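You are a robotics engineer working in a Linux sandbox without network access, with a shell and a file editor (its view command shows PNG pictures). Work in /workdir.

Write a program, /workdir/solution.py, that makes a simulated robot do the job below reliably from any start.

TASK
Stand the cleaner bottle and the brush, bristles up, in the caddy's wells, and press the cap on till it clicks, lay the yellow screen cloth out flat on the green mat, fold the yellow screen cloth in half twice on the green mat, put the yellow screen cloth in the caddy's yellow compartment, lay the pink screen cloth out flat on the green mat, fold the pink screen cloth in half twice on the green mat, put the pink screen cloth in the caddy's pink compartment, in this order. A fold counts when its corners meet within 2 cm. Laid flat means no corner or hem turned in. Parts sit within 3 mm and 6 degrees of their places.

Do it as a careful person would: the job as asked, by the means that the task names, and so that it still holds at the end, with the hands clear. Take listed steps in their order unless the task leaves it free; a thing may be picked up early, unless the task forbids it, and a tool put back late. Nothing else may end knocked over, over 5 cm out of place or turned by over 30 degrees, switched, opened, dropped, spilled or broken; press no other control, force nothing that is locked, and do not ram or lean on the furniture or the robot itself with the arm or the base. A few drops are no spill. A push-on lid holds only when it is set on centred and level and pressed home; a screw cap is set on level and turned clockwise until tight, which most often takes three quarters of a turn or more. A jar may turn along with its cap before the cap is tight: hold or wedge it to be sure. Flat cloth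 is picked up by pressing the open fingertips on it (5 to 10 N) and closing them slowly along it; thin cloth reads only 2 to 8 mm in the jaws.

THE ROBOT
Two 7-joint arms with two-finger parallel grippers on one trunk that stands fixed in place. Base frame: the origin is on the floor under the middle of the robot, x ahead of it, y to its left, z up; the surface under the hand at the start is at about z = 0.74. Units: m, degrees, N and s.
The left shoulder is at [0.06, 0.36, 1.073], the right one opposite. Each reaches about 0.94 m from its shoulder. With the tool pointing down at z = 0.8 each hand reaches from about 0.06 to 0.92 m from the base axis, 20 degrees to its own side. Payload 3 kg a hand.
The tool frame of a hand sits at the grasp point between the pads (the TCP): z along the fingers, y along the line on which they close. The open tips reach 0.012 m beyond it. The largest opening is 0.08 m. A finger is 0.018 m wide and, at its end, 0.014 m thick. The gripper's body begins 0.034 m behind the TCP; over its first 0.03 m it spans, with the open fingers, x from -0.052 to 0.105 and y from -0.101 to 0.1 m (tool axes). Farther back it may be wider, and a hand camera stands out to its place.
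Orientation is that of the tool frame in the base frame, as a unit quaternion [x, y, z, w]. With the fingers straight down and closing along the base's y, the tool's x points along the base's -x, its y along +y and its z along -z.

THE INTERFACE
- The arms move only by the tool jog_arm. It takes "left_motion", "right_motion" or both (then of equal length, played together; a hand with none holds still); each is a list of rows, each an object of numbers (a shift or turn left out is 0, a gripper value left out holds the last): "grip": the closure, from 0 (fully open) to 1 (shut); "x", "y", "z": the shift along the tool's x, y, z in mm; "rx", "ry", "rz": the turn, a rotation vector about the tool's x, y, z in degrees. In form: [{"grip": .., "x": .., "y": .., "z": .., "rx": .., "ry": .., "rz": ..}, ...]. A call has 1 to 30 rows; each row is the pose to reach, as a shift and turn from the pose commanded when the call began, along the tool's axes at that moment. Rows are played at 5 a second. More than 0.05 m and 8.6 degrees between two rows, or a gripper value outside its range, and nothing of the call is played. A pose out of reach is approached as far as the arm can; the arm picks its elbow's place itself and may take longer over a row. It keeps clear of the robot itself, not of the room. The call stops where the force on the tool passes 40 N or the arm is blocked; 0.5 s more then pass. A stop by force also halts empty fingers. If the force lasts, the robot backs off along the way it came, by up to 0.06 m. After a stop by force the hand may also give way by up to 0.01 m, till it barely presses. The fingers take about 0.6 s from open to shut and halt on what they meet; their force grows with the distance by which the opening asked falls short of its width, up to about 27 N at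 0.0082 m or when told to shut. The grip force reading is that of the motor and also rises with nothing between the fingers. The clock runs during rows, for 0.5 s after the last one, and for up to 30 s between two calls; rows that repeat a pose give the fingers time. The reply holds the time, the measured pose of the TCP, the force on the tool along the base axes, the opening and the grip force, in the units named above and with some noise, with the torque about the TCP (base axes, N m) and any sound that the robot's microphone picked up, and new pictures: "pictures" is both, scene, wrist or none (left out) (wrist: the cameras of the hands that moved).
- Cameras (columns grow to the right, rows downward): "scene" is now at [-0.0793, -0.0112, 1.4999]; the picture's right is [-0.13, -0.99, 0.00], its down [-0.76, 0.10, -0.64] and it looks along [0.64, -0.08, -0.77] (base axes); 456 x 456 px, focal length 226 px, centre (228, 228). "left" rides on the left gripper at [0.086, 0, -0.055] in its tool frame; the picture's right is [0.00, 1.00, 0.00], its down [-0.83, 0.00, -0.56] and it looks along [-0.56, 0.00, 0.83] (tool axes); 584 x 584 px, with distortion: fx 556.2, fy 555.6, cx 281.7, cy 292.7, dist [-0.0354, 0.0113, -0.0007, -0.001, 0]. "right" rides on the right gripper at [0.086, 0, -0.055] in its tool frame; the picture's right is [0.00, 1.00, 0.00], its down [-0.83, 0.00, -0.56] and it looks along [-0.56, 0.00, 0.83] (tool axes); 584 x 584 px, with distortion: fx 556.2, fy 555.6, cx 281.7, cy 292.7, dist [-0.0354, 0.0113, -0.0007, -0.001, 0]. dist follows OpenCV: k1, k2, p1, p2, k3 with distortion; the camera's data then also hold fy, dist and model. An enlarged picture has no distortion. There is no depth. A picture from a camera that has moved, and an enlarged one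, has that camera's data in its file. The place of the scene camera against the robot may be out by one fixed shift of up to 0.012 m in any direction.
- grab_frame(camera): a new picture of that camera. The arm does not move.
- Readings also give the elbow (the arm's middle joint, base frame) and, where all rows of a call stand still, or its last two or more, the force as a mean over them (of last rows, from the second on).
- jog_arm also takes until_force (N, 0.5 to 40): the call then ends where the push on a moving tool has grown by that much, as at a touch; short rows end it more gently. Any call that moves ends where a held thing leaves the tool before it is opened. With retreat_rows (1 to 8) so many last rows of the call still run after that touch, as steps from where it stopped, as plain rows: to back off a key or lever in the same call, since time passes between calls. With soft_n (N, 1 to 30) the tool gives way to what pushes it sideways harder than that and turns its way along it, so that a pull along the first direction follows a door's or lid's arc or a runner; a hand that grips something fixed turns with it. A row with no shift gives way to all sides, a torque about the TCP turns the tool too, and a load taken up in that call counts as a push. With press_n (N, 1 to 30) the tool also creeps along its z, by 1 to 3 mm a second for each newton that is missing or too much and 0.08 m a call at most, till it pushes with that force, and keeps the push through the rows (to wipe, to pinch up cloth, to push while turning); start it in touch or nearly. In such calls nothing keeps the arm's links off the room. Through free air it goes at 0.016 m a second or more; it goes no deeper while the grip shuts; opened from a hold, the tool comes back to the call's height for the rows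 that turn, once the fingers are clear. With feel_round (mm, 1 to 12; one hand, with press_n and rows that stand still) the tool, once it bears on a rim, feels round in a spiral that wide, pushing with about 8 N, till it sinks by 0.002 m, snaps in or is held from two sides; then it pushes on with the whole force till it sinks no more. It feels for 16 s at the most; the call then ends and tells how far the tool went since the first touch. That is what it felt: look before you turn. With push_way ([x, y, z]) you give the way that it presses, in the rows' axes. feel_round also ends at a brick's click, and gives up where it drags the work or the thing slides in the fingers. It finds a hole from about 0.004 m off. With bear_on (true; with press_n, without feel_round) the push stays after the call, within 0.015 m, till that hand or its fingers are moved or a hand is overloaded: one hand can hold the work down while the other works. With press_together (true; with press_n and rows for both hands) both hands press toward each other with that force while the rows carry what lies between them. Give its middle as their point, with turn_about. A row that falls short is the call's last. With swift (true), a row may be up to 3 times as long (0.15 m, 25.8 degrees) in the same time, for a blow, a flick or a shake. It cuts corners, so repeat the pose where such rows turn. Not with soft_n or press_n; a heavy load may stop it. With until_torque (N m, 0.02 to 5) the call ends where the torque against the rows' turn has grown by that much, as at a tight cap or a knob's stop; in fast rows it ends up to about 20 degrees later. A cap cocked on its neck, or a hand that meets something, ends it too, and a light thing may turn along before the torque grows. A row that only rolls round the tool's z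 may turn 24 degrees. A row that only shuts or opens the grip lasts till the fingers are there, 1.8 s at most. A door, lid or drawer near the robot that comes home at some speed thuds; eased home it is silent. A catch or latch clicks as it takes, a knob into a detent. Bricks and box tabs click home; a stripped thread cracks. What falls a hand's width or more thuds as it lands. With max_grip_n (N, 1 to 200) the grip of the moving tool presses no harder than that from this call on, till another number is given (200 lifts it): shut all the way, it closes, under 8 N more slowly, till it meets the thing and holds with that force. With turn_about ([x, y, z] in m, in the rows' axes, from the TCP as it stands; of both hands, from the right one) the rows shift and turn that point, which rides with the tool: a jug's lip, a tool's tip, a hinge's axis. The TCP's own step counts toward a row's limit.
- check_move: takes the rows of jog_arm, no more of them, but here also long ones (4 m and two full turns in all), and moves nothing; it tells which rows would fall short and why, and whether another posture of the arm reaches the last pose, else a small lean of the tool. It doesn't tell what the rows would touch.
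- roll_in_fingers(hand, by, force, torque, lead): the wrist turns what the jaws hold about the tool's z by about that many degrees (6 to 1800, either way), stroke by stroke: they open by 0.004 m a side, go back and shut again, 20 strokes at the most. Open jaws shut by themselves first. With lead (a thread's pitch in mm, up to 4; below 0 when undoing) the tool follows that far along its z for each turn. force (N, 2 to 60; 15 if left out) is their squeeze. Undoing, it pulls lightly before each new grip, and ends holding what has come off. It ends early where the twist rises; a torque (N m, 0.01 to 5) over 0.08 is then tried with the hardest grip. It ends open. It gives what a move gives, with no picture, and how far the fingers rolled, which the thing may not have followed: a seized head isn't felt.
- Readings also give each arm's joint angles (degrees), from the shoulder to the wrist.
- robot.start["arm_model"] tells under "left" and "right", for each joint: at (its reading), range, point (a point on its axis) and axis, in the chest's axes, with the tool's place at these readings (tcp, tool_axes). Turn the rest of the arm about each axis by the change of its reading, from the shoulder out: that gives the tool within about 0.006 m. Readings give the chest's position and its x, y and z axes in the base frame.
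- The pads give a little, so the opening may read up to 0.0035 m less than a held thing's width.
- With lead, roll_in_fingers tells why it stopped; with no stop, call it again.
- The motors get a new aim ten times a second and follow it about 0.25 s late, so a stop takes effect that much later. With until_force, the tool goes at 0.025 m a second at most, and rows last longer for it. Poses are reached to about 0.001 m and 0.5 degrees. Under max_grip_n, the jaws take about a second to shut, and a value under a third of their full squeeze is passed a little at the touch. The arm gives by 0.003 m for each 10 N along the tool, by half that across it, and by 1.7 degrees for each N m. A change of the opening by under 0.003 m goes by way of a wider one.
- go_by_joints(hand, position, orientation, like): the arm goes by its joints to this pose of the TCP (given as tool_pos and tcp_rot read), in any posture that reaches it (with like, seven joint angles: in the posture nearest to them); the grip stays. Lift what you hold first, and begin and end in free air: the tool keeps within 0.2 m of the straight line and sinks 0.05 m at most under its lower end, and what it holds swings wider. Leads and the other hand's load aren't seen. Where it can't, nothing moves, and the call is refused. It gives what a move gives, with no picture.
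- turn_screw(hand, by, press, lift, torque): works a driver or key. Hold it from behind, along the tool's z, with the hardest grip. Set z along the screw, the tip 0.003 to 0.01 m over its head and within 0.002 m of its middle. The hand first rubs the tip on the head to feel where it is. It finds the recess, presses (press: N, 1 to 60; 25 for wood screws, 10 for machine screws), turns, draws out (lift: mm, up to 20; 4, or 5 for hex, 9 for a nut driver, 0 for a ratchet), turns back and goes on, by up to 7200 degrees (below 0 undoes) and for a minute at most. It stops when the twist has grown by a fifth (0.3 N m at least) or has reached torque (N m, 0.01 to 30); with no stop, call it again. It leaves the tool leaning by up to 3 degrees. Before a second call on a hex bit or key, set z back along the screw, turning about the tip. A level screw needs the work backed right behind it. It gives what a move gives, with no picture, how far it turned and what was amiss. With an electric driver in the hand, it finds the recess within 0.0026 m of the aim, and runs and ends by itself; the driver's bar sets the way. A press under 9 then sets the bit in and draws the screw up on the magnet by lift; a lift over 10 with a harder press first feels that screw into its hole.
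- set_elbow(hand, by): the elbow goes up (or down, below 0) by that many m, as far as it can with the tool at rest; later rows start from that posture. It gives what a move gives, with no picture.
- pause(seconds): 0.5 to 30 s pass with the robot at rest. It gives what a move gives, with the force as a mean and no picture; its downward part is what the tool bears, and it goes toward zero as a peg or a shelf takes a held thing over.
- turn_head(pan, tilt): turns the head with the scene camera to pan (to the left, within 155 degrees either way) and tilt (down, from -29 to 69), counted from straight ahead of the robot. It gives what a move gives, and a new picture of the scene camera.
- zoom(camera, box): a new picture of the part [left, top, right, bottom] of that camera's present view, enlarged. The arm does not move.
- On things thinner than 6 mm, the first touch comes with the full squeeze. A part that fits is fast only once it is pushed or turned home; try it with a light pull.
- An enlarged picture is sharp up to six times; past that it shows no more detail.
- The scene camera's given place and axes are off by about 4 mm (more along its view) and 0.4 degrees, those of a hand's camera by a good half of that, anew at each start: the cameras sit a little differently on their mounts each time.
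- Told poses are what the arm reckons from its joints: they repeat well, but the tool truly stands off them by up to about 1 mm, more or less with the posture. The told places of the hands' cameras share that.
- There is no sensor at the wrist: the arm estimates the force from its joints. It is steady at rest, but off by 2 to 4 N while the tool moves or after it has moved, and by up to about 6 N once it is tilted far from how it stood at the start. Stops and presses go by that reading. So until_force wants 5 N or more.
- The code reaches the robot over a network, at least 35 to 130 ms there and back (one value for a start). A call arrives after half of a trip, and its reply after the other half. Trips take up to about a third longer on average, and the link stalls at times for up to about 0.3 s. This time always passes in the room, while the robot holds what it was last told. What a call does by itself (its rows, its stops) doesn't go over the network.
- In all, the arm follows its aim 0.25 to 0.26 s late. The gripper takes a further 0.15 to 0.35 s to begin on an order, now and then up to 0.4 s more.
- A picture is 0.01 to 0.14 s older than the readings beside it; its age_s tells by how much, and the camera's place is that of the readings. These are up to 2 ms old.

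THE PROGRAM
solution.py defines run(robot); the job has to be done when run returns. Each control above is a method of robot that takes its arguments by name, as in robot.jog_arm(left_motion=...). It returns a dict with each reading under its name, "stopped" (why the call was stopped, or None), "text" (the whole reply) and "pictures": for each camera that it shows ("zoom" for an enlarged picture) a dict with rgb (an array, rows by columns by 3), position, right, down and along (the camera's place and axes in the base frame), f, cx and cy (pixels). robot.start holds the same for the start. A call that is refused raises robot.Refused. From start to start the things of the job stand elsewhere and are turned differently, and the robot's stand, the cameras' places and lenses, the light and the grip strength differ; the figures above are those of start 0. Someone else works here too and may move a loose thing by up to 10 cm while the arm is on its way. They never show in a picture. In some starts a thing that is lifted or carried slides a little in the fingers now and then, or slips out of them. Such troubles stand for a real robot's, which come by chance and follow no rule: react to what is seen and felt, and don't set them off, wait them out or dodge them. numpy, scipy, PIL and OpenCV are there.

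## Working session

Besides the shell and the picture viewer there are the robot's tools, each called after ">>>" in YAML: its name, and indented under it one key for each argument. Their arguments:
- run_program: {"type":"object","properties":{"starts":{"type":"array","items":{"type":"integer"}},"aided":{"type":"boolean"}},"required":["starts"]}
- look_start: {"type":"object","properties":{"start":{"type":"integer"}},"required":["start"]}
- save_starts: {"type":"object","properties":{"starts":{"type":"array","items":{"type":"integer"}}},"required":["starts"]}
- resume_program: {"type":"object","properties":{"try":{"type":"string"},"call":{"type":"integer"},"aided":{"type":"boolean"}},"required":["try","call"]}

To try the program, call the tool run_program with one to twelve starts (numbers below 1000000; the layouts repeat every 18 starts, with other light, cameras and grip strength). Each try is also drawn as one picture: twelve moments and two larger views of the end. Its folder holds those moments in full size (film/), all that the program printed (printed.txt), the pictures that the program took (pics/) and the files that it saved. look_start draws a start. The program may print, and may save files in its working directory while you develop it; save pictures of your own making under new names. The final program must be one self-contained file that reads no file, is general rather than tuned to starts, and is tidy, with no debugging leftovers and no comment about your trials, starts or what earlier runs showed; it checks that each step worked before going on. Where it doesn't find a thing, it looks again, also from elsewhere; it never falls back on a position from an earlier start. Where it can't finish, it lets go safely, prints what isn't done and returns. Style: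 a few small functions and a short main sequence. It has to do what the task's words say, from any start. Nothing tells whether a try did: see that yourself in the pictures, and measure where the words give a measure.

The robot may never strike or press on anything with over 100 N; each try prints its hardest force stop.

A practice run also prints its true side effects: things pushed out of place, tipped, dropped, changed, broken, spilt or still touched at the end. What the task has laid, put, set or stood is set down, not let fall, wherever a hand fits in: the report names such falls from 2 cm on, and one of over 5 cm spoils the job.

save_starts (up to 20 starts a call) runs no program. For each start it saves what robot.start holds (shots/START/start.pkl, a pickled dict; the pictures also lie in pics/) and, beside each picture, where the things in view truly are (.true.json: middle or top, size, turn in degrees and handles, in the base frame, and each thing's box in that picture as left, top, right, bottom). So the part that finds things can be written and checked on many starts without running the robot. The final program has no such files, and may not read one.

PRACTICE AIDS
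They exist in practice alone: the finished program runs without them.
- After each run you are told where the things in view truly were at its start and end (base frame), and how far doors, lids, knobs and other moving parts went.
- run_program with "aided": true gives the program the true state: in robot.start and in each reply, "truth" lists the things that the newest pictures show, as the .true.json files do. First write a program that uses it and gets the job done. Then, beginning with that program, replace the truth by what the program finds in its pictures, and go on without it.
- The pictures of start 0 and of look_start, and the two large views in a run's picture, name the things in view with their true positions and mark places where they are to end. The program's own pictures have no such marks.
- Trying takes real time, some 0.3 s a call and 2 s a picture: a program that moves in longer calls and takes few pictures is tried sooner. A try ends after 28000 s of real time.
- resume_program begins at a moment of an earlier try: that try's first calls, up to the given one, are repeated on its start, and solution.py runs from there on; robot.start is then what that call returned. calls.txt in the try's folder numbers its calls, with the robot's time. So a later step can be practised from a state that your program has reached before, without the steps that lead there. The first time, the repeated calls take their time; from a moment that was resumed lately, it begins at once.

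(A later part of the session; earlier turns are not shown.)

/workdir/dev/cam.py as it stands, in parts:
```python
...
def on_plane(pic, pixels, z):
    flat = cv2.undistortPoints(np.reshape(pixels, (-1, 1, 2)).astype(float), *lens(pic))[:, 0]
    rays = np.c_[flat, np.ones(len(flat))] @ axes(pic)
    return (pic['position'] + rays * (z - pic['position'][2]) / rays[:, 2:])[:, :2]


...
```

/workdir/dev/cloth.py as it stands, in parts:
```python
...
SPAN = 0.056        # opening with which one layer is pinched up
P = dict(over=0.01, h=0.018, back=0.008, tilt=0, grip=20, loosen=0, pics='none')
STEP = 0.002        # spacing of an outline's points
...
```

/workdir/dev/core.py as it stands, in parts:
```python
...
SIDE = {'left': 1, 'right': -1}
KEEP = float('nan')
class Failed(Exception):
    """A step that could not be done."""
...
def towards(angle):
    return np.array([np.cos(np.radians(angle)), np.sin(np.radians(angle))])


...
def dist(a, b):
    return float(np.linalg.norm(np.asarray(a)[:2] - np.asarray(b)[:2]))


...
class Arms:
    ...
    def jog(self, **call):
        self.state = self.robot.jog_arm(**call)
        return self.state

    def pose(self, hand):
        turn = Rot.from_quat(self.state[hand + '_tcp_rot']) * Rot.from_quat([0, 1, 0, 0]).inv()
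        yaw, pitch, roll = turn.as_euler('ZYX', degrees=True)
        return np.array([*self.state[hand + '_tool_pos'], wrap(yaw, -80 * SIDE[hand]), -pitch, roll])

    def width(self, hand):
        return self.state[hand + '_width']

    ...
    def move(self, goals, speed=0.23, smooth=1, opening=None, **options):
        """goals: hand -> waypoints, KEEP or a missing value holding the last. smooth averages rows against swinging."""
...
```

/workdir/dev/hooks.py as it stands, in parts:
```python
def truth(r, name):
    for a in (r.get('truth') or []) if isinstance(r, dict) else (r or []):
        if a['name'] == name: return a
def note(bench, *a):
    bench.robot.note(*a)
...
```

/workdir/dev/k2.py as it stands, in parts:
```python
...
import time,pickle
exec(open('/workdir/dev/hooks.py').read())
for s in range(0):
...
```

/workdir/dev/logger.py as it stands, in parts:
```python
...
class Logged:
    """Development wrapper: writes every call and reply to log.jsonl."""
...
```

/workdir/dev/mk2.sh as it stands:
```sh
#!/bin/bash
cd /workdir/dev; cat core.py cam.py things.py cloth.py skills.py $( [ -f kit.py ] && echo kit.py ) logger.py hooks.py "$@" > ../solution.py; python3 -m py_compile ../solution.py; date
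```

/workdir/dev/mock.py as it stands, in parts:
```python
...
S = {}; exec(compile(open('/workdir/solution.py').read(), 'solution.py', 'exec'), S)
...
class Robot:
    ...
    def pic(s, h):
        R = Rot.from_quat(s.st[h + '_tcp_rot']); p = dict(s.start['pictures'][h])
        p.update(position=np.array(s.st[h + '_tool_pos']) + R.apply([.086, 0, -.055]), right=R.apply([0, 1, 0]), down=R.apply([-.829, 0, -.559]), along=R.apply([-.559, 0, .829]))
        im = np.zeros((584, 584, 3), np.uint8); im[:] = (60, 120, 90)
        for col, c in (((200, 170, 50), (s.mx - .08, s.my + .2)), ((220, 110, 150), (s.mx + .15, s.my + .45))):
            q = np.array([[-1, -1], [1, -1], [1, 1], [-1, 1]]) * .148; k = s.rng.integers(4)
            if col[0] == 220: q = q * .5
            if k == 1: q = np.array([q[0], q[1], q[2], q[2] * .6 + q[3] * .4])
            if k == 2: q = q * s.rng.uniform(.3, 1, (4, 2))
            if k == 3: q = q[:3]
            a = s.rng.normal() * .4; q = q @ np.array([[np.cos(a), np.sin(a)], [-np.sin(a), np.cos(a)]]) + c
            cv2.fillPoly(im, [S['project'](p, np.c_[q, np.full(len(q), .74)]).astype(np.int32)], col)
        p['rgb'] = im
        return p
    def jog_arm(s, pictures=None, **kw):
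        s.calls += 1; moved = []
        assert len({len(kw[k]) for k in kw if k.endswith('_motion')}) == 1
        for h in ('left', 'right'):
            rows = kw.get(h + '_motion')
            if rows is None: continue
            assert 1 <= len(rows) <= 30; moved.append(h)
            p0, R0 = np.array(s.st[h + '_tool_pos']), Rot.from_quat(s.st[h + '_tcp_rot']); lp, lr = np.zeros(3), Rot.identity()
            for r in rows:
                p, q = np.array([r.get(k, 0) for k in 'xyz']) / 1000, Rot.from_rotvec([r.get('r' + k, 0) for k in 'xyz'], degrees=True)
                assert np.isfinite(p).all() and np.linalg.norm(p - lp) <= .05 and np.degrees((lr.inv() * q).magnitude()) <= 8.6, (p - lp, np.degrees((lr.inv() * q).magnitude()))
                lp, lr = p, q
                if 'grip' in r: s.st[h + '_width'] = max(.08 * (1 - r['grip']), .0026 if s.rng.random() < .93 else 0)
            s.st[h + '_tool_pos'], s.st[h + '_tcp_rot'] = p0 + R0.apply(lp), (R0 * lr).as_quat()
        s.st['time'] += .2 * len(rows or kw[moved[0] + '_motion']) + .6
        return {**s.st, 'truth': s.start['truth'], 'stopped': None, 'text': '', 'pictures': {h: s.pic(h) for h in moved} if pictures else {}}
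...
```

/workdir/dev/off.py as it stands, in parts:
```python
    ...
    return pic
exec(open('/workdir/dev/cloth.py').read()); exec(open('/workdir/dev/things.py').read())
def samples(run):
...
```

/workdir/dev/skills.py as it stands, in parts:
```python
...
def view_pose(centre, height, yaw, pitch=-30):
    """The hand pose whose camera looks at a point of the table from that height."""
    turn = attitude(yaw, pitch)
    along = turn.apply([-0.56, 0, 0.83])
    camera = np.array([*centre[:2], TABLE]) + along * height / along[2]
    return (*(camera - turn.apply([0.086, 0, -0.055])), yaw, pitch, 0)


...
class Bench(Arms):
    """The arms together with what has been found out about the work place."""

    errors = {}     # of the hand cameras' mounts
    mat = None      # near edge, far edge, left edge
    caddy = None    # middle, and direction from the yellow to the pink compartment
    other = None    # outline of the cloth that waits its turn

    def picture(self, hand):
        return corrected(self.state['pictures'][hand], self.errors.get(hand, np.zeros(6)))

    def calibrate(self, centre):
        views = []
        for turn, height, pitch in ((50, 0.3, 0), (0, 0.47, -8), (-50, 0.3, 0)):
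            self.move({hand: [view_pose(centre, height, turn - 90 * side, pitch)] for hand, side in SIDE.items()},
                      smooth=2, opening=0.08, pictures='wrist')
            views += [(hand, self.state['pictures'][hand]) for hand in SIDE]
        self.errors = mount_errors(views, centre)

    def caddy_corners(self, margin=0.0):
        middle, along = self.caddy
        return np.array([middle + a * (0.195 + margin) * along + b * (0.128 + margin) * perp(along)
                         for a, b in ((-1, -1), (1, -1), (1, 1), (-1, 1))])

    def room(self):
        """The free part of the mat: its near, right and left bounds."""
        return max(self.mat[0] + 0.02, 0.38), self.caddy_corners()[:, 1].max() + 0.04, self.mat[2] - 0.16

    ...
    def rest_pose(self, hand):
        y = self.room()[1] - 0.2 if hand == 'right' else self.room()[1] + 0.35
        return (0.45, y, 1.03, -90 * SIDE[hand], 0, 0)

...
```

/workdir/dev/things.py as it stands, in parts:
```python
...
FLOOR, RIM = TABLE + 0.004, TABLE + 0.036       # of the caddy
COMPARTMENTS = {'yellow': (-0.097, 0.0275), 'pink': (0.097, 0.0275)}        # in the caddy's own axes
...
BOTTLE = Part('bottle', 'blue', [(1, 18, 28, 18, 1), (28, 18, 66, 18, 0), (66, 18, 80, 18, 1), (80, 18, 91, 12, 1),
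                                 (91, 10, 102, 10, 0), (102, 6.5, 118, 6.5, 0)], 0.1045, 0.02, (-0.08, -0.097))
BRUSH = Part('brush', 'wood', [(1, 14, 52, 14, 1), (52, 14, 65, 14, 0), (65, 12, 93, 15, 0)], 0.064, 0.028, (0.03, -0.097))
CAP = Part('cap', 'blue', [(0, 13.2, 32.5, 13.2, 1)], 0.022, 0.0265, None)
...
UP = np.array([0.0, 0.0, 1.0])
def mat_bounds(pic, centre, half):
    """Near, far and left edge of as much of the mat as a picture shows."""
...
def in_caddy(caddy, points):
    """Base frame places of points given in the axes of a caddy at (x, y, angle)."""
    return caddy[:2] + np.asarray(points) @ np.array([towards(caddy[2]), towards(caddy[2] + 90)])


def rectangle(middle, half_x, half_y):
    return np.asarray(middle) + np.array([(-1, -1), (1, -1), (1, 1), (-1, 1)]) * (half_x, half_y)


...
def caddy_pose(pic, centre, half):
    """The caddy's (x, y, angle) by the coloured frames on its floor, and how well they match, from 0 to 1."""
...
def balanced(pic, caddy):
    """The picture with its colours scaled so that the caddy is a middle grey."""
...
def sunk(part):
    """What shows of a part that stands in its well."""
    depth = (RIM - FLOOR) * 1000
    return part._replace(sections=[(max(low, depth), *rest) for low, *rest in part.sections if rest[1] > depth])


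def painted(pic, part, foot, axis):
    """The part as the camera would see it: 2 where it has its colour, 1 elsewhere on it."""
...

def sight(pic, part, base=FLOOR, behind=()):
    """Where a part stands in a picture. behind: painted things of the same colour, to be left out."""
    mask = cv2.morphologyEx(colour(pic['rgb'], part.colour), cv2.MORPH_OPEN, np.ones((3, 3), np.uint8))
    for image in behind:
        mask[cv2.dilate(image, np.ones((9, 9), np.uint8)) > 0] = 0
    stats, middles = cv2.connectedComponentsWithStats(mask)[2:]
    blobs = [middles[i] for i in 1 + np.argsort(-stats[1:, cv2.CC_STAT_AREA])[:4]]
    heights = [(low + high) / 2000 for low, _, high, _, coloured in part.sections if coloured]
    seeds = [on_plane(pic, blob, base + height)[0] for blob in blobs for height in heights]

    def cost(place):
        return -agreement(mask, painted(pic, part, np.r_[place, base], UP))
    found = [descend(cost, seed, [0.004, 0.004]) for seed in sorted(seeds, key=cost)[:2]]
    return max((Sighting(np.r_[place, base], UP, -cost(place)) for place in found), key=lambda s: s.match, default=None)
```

```bash
cd /workdir; cat > dev/kit.py <<'E'


# ---------------------------------------------------------------- bottle, brush and cap

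HOVER = FLOOR + 0.155       # TCP height from which the fingers clear every part


def height_of(part):
    return part.sections[-1][2] / 1000


def parts_seen(bench, pic):
    """The parts that stand upright, by name."""
    found, behind = {}, []
    for part in (BOTTLE, BRUSH, CAP):
        shapes = [part, sunk(part)] if part.well else [part]
        seen = [sight(pic, shape, bench.caddy, behind) for shape in shapes]
        seen = [s for s, shape in zip(seen, shapes) if s and s.match > 0.6
                and (not part.well or (shape is not part) == (dist(s.foot, bench.well(part)) < 0.01))]
        if seen:
            found[part.name] = seen[0].foot
            behind.append(painted(pic, part, seen[0].foot, UP))
    return found


def survey(bench, wanted):
    """Looks over the caddy, from one side after another until the wanted part is seen."""
    for yaw in (90, 45, 135):
        found = parts_seen(bench, bench.look_at_caddy(yaw))
        check(bench, 'survey', found)
        if wanted.name in found:
            return found
    raise Failed(f'the {wanted.name} is not to be seen standing')


def free_yaw(bench, part, place, found):
    """The hand's heading that keeps it clear of taller parts, and its fingers of the caddy's walls."""
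    taller = [found[other.name][:2] - place[:2] for other in (BOTTLE, BRUSH) if other is not part and other.name in found
              and FLOOR + height_of(other) > place[2] + part.grip_height + 0.025]
    walls = [in_caddy(bench.caddy, rectangle(middle, 0.096, 0.094)).astype(np.float32) for middle in COMPARTMENTS.values()
             if place[2] + part.grip_height < RIM + 0.015]

    def clearance(yaw):
        ahead, across = towards(yaw), towards(yaw + 90)
        gaps = [max(way @ ahead - 0.052, -way @ ahead - 0.105, abs(way @ across) - 0.101) - 0.013 for way in taller]
        gaps += [abs(cv2.pointPolygonTest(wall, tuple(map(float, place[:2] + across * offset)), True)) - 0.012
                 for wall in walls for offset in (-0.03, 0.03)]
        return min(gaps + [0.02]) - abs(yaw - 90) * 1e-5
    return max(range(0, 161, 10), key=clearance)


def grips(bench, part):
    return abs(bench.width('right') - part.grip_width) < 0.006


def take(bench, part, found):
    """Takes a standing part from above, after a last look from close by. True if it is in the fingers."""
    place = found[part.name]
    for _ in range(3):
        yaw = free_yaw(bench, part, place, found)
        bench.move({'right': [(*place[:2], HOVER, yaw, 0, 0)]}, opening=0.08, pictures='wrist')
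        close = parts_seen(bench, balanced(bench.picture('right'), bench.caddy))
        check(bench, 'close', close)
        if part.name not in close:
            return False
        place, shift = close[part.name], dist(place, close[part.name])
        if shift < 0.015:
            break
    found[part.name] = place
    reply = bench.move({'right': [(*place[:2], HOVER - 0.005), (*place[:2], FLOOR + part.grip_height)]},
                       speed=0.1, opening=part.grip_width + 0.018)
    if not reply['stopped']:
        bench.move({'right': [()]}, opening=0, max_grip_n=200, pictures=P['kitpics'])
    if grips(bench, part):
        return True
    let_go(bench, part)
    return False


def let_go(bench, part):
    bench.move({'right': [()]}, opening=part.grip_width + 0.018)
    bench.move({'right': [(KEEP, KEEP, max(HOVER, bench.pose('right')[2] + 0.04))]})


def carry(bench, part, goal, found):
    """Brings the held part's foot just over the goal, as low as the other parts allow. True if it is still held."""
    start = bench.pose('right')
    way = np.linspace(start[:2], goal[:2], 20)
    tops = [FLOOR + height_of(other) for other in (BOTTLE, BRUSH) if other is not part and other.name in found
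            and np.linalg.norm(way - found[other.name][:2], axis=1).min() < 0.06]
    z = max(RIM, goal[2], *tops) + 0.014 + part.grip_height
    bench.move({'right': [(KEEP, KEEP, z), (*goal[:2], z, free_yaw(bench, part, np.r_[goal[:2], FLOOR if part.well else goal[2]], found))]},
               speed=0.12, smooth=2, pictures=P['kitpics'])
    check(bench, 'carried', {part.name: goal})
    return bench.width('right') > 0.008


def lower_into(bench, part, place, entry, force):
    """Lowers the held part's foot to place. If it bears on something at the height of entry, it feels its way in."""
    bench.move({'right': [(*place[:2], place[2] + part.grip_height - 0.003)]}, speed=0.025, until_force=6)
    note(bench, 'lowered', round(bench.pose('right')[2] - part.grip_height - place[2], 4))
    if bench.pose('right')[2] - part.grip_height > entry - 0.004:
        bench.jog(right_motion=[{}] * 5, press_n=force, feel_round=5)
        note(bench, 'felt', round(bench.pose('right')[2] - part.grip_height - place[2], 4), bench.state['text'][-300:])


def stand_in_well(bench, part):
    for _ in range(5):
        found = survey(bench, part)
        well = np.r_[bench.well(part), FLOOR]
        if dist(found[part.name], well) < 0.005:
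            return
        if take(bench, part, found):
            if carry(bench, part, np.r_[well[:2], RIM], found):
                lower_into(bench, part, well, RIM, 10)
            let_go(bench, part)
    raise Failed(f'the {part.name} does not go into its well')


def press_cap_on(bench):
    found = survey(bench, CAP)
    if take(bench, CAP, found):
        bottle = found['bottle']
        if carry(bench, CAP, bottle + UP * height_of(BOTTLE), found):
            seat = bottle + UP * 0.09
            lower_into(bench, CAP, seat, FLOOR + 0.102, 25)
            bench.jog(right_motion=[{}] * 8, press_n=28, pictures='wrist')
            note(bench, 'pressed', round(bench.pose('right')[2] - CAP.grip_height - seat[2], 4), bench.state['text'][-300:])
        let_go(bench, CAP)
    check(bench, 'end', parts_seen(bench, bench.look_at_caddy(90)))
E
python3 - <<'E'
s=open('/workdir/dev/things.py').read()
s=s.replace("def sight(pic, part, base=FLOOR, behind=()):","def sight(pic, part, near, behind=(), base=FLOOR):")
s=s.replace("    blobs = [middles[i] for i in 1 + np.argsort(-stats[1:, cv2.CC_STAT_AREA])[:4]]\n","""    blobs = [middles[i] for i in 1 + np.argsort(-stats[1:, cv2.CC_STAT_AREA])[:30]]
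    blobs = [blob for blob in blobs if dist(on_plane(pic, blob, base)[0], near) < 0.4][:4]
""")
open('/workdir/dev/things.py','w').write(s)
s=open('/workdir/dev/skills.py').read()
s=s.replace("# middle, and direction from the yellow to the pink compartment","# x, y, and the heading from the yellow to the pink compartment")
a=s.index("    def caddy_corners"); b=s.index("    def room(")
s=s[:a]+'''    def find_bearings(self):
        """Finds the mat and the caddy with the head's camera, then more closely with those of the hands."""
        pic = self.state['pictures']['scene']
        for pan in (0, -25, 25, None):
            self.mat = mat_bounds(pic, (0.65, 0), 0.75)
            self.caddy, match = caddy_pose(pic, (0.65, -0.15), 0.5)
            if self.mat is not None and match > 0.25:
                break
            if pan is None:
                raise Failed('the mat and the caddy are not to be seen')
            self.move({hand: [(0.45, 0.6 * side, 1.1)] for hand, side in SIDE.items()})
            pic = self.robot.turn_head(pan=pan, tilt=48)['pictures']['scene']
        near, right, _ = self.room()
        self.calibrate(np.array([near + 0.15, right + 0.14]))
        end = ((self.mat[0] + self.mat[1]) / 2, self.mat[2] - 0.2)
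        self.move({'left': [view_pose(end, 0.6, -90)], 'right': [self.rest_pose('right')]}, pictures='wrist')
        closer = mat_bounds(self.picture('left'), end, 0.33)
        if closer is not None:
            self.mat = np.where(abs(closer - self.mat) < 0.04, closer, self.mat)

    def look_at_caddy(self, first_yaw=90):
        """Finds the caddy anew with the right hand's camera, and gives the picture."""
        for yaw, height in ((first_yaw, 0.44), (90, 0.58), (45, 0.58)):
            self.move({'right': [view_pose(self.caddy, height, yaw, -10)]}, opening=0.08, pictures='wrist')
            pic = self.picture('right')
            caddy, match = caddy_pose(pic, self.caddy, 0.3)
            if match > 0.4:
                self.caddy = caddy
                return balanced(pic, caddy)
        raise Failed('the caddy is not to be seen')

    def well(self, part):
        return in_caddy(self.caddy, part.well)

    def caddy_corners(self, margin=0.0):
        return in_caddy(self.caddy, rectangle((0, 0), 0.195 + margin, 0.128 + margin))

'''+s[b:]
open('/workdir/dev/skills.py','w').write(s)
s=open('/workdir/dev/cloth.py').read()
s=s.replace("pics='none')","pics='none', kitpics='wrist')")
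open('/workdir/dev/cloth.py','w').write(s)
s=open('/workdir/dev/hooks.py').read()
s+='''
NAMES = {'bottle': 'screen cleaner bottle', 'brush': 'dusting brush', 'cap': 'bottle cap'}
def check(bench, tag, found):
    o = []
    for k, foot in found.items():
        t = truth(bench.robot.last_truth, NAMES[k])
        o.append(f"{k} {((foot[:2] - t['centre'][:2]) * 1000).round(1).tolist()} z{t['foot_top_z'][0]} t{t['tilt']}" if t else f'{k} {foot.round(3).tolist()}')
    c = truth(bench.robot.last_truth, 'cleaning caddy')
    if c and tag == 'survey': o.append(f"caddy {((bench.caddy - (*c['centre'][:2], c['yaw'] + 90)) * (1000, 1000, 1)).round(1).tolist()}")
    note(bench, tag, ' '.join(o))
'''
open('/workdir/dev/hooks.py','w').write(s)
E
cat > dev/g1.py <<'E'

def run(robot):
    robot = Logged(robot)
    bench = Bench(robot)
    try:
        bench.find_bearings()
        note(bench, 'mat', bench.mat.round(3).tolist())
        stand_in_well(bench, BOTTLE)
        stand_in_well(bench, BRUSH)
        press_cap_on(bench)
    except Failed as e:
        print('not done:', e)
E
cat dev/notes.py; dev/mk2.sh g1.py; python3 - <<'E'
s=open('/workdir/dev/mock.py').read()
if 'caddy' not in s:
    s=s.replace("        p['rgb'] = im\n","""        c = [t for t in s.start['truth'] if t['name'] == 'cleaning caddy'][0]; cad = np.array([*c['centre'][:2], c['yaw'] + 90])
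        px = lambda q: S['project'](p, np.c_[S['in_caddy'](cad, q), np.full(len(q), .744)]).astype(np.int32)
        cv2.fillPoly(im, [px(S['rectangle']((0, 0), .195, .128))], (130, 130, 130))
        for n, col in (('yellow', (230, 210, 60)), ('pink', (240, 150, 190))):
            cv2.fillPoly(im, [px(S['printed_frame'](n, .005)), px(S['printed_frame'](n, -.005))], col)
        if not hasattr(s, 'parts'): s.parts = {k: S['in_caddy'](cad, q) for k, q in (('BOTTLE', (-.05, 0)), ('BRUSH', (.05, .06)), ('CAP', (-.145, .065)))}
        for k, col in (('CAP', (30, 50, 110)), ('BRUSH', (140, 105, 65)), ('BOTTLE', (50, 130, 210))):
            m = S['painted'](p, S[k], np.r_[s.parts[k], .744], S['UP']); im[m == 2] = col; im[m == 1] = (200, 200, 200)
        p['rgb'] = im
""")
    s=s.replace("        s.st['time'] +=","""        if hasattr(s, 'parts') and 'right' in moved:
            tcp = s.st['right_tool_pos']; g = kw['right_motion'][-1].get('grip')
            if g is not None: s.held = next((k for k, q in s.parts.items() if g > .95 and np.linalg.norm(q - tcp[:2]) < .005), None)
            if getattr(s, 'held', None): s.parts[s.held] = tcp[:2].copy(); s.st['right_width'] = S[s.held].grip_width
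        s.st['time'] +=""")
    open('/workdir/dev/mock.py','w').write(s)
E
python3 dev/mock.py 0 5; grep -o '"note": "[^"]*' /tmp/mock/log.jsonl | cut -c10-150
```

```text
import sys, json, re
run, pat = sys.argv[1], sys.argv[2]
for s in sys.argv[3:]:
    out = []
    for l in open(f'/workdir/runs/{run}_start{s}/log.jsonl'):
        d = json.loads(l)
        if 'note' in d and re.match(pat, d['note']): out.append(f"[{d['n']}]" + d['note'])
        if 'reply' in d and d['reply'].get('stopped') and re.match(pat, 'stop'): out.append(f"[{d['n']}]stop " + str(d['reply']['stopped'])[:50])
    print(s, ' | '.join(out))
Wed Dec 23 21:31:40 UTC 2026
not done: the brush does not go into its well
0 calls 29 time 54
not done: the brush does not go into its well
5 calls 29 time 54
mat [0.478, 0.972, 0.5]
survey bottle [1.0, -0.7] z0.744 t0 brush [1.2, -1.9] z0.744 t0 cap [2.1, -0.1] z0.744 t0 caddy [1.8, -1.6, -0.0]
close bottle [0.8, -0.4] z0.744 t0 brush [0.8, -1.6] z0.744 t0 cap [1.4, 0.3] z0.744 t0
carried bottle [-36.4, -95.2] z0.744 t0
lowered -0.003
survey bottle [-35.8, -96.0] z0.744 t0 brush [1.2, -2.2] z0.744 t0 cap [2.1, -0.4] z0.744 t0 caddy [1.8, -1.3, -0.1]
survey bottle [-35.6, -95.9] z0.744 t0 brush [1.3, -1.9] z0.744 t0 cap [1.7, -0.4] z0.744 t0 caddy [1.9, -1.2, -0.1]
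close brush [1.0, -1.5] z0.744 t0
carried brush [-31.8, -156.5] z0.744 t0
lowered -0.003
survey bottle [-35.8, -96.2] z0.744 t0 brush [-31.8, -163.2] z0.744 t0 cap [1.7, -0.1] z0.744 t0 caddy [2.0, -1.2, -0.1]
close bottle [-35.1, -95.2] z0.744 t0 cap [2.0, 1.1] z0.744 t0
survey bottle [-35.5, -95.8] z0.744 t0 brush [-32.1, -163.2] z0.744 t0 cap [1.8, -0.0] z0.744 t0 caddy [1.9, -1.1, -0.1]
close bottle [-35.2, -95.1] z0.744 t0 cap [1.8, 1.0] z0.744 t0
survey bottle [-35.6, -95.8] z0.744 t0 brush [-31.8, -163.1] z0.744 t0 cap [1.7, -0.0] z0.744 t0 caddy [1.9, -1.4, -0.1]
close bottle [-35.1, -95.2] z0.744 t0 cap [2.0, 1.1] z0.744 t0
survey bottle [-35.8, -95.9] z0.744 t0 brush [-31.9, -163.3] z0.744 t0 cap [1.6, -0.3] z0.744 t0 caddy [2.0, -1.1, -0.0]
close bottle [-34.9, -95.3] z0.744 t0 cap [1.8, 0.9] z0.744 t0
```

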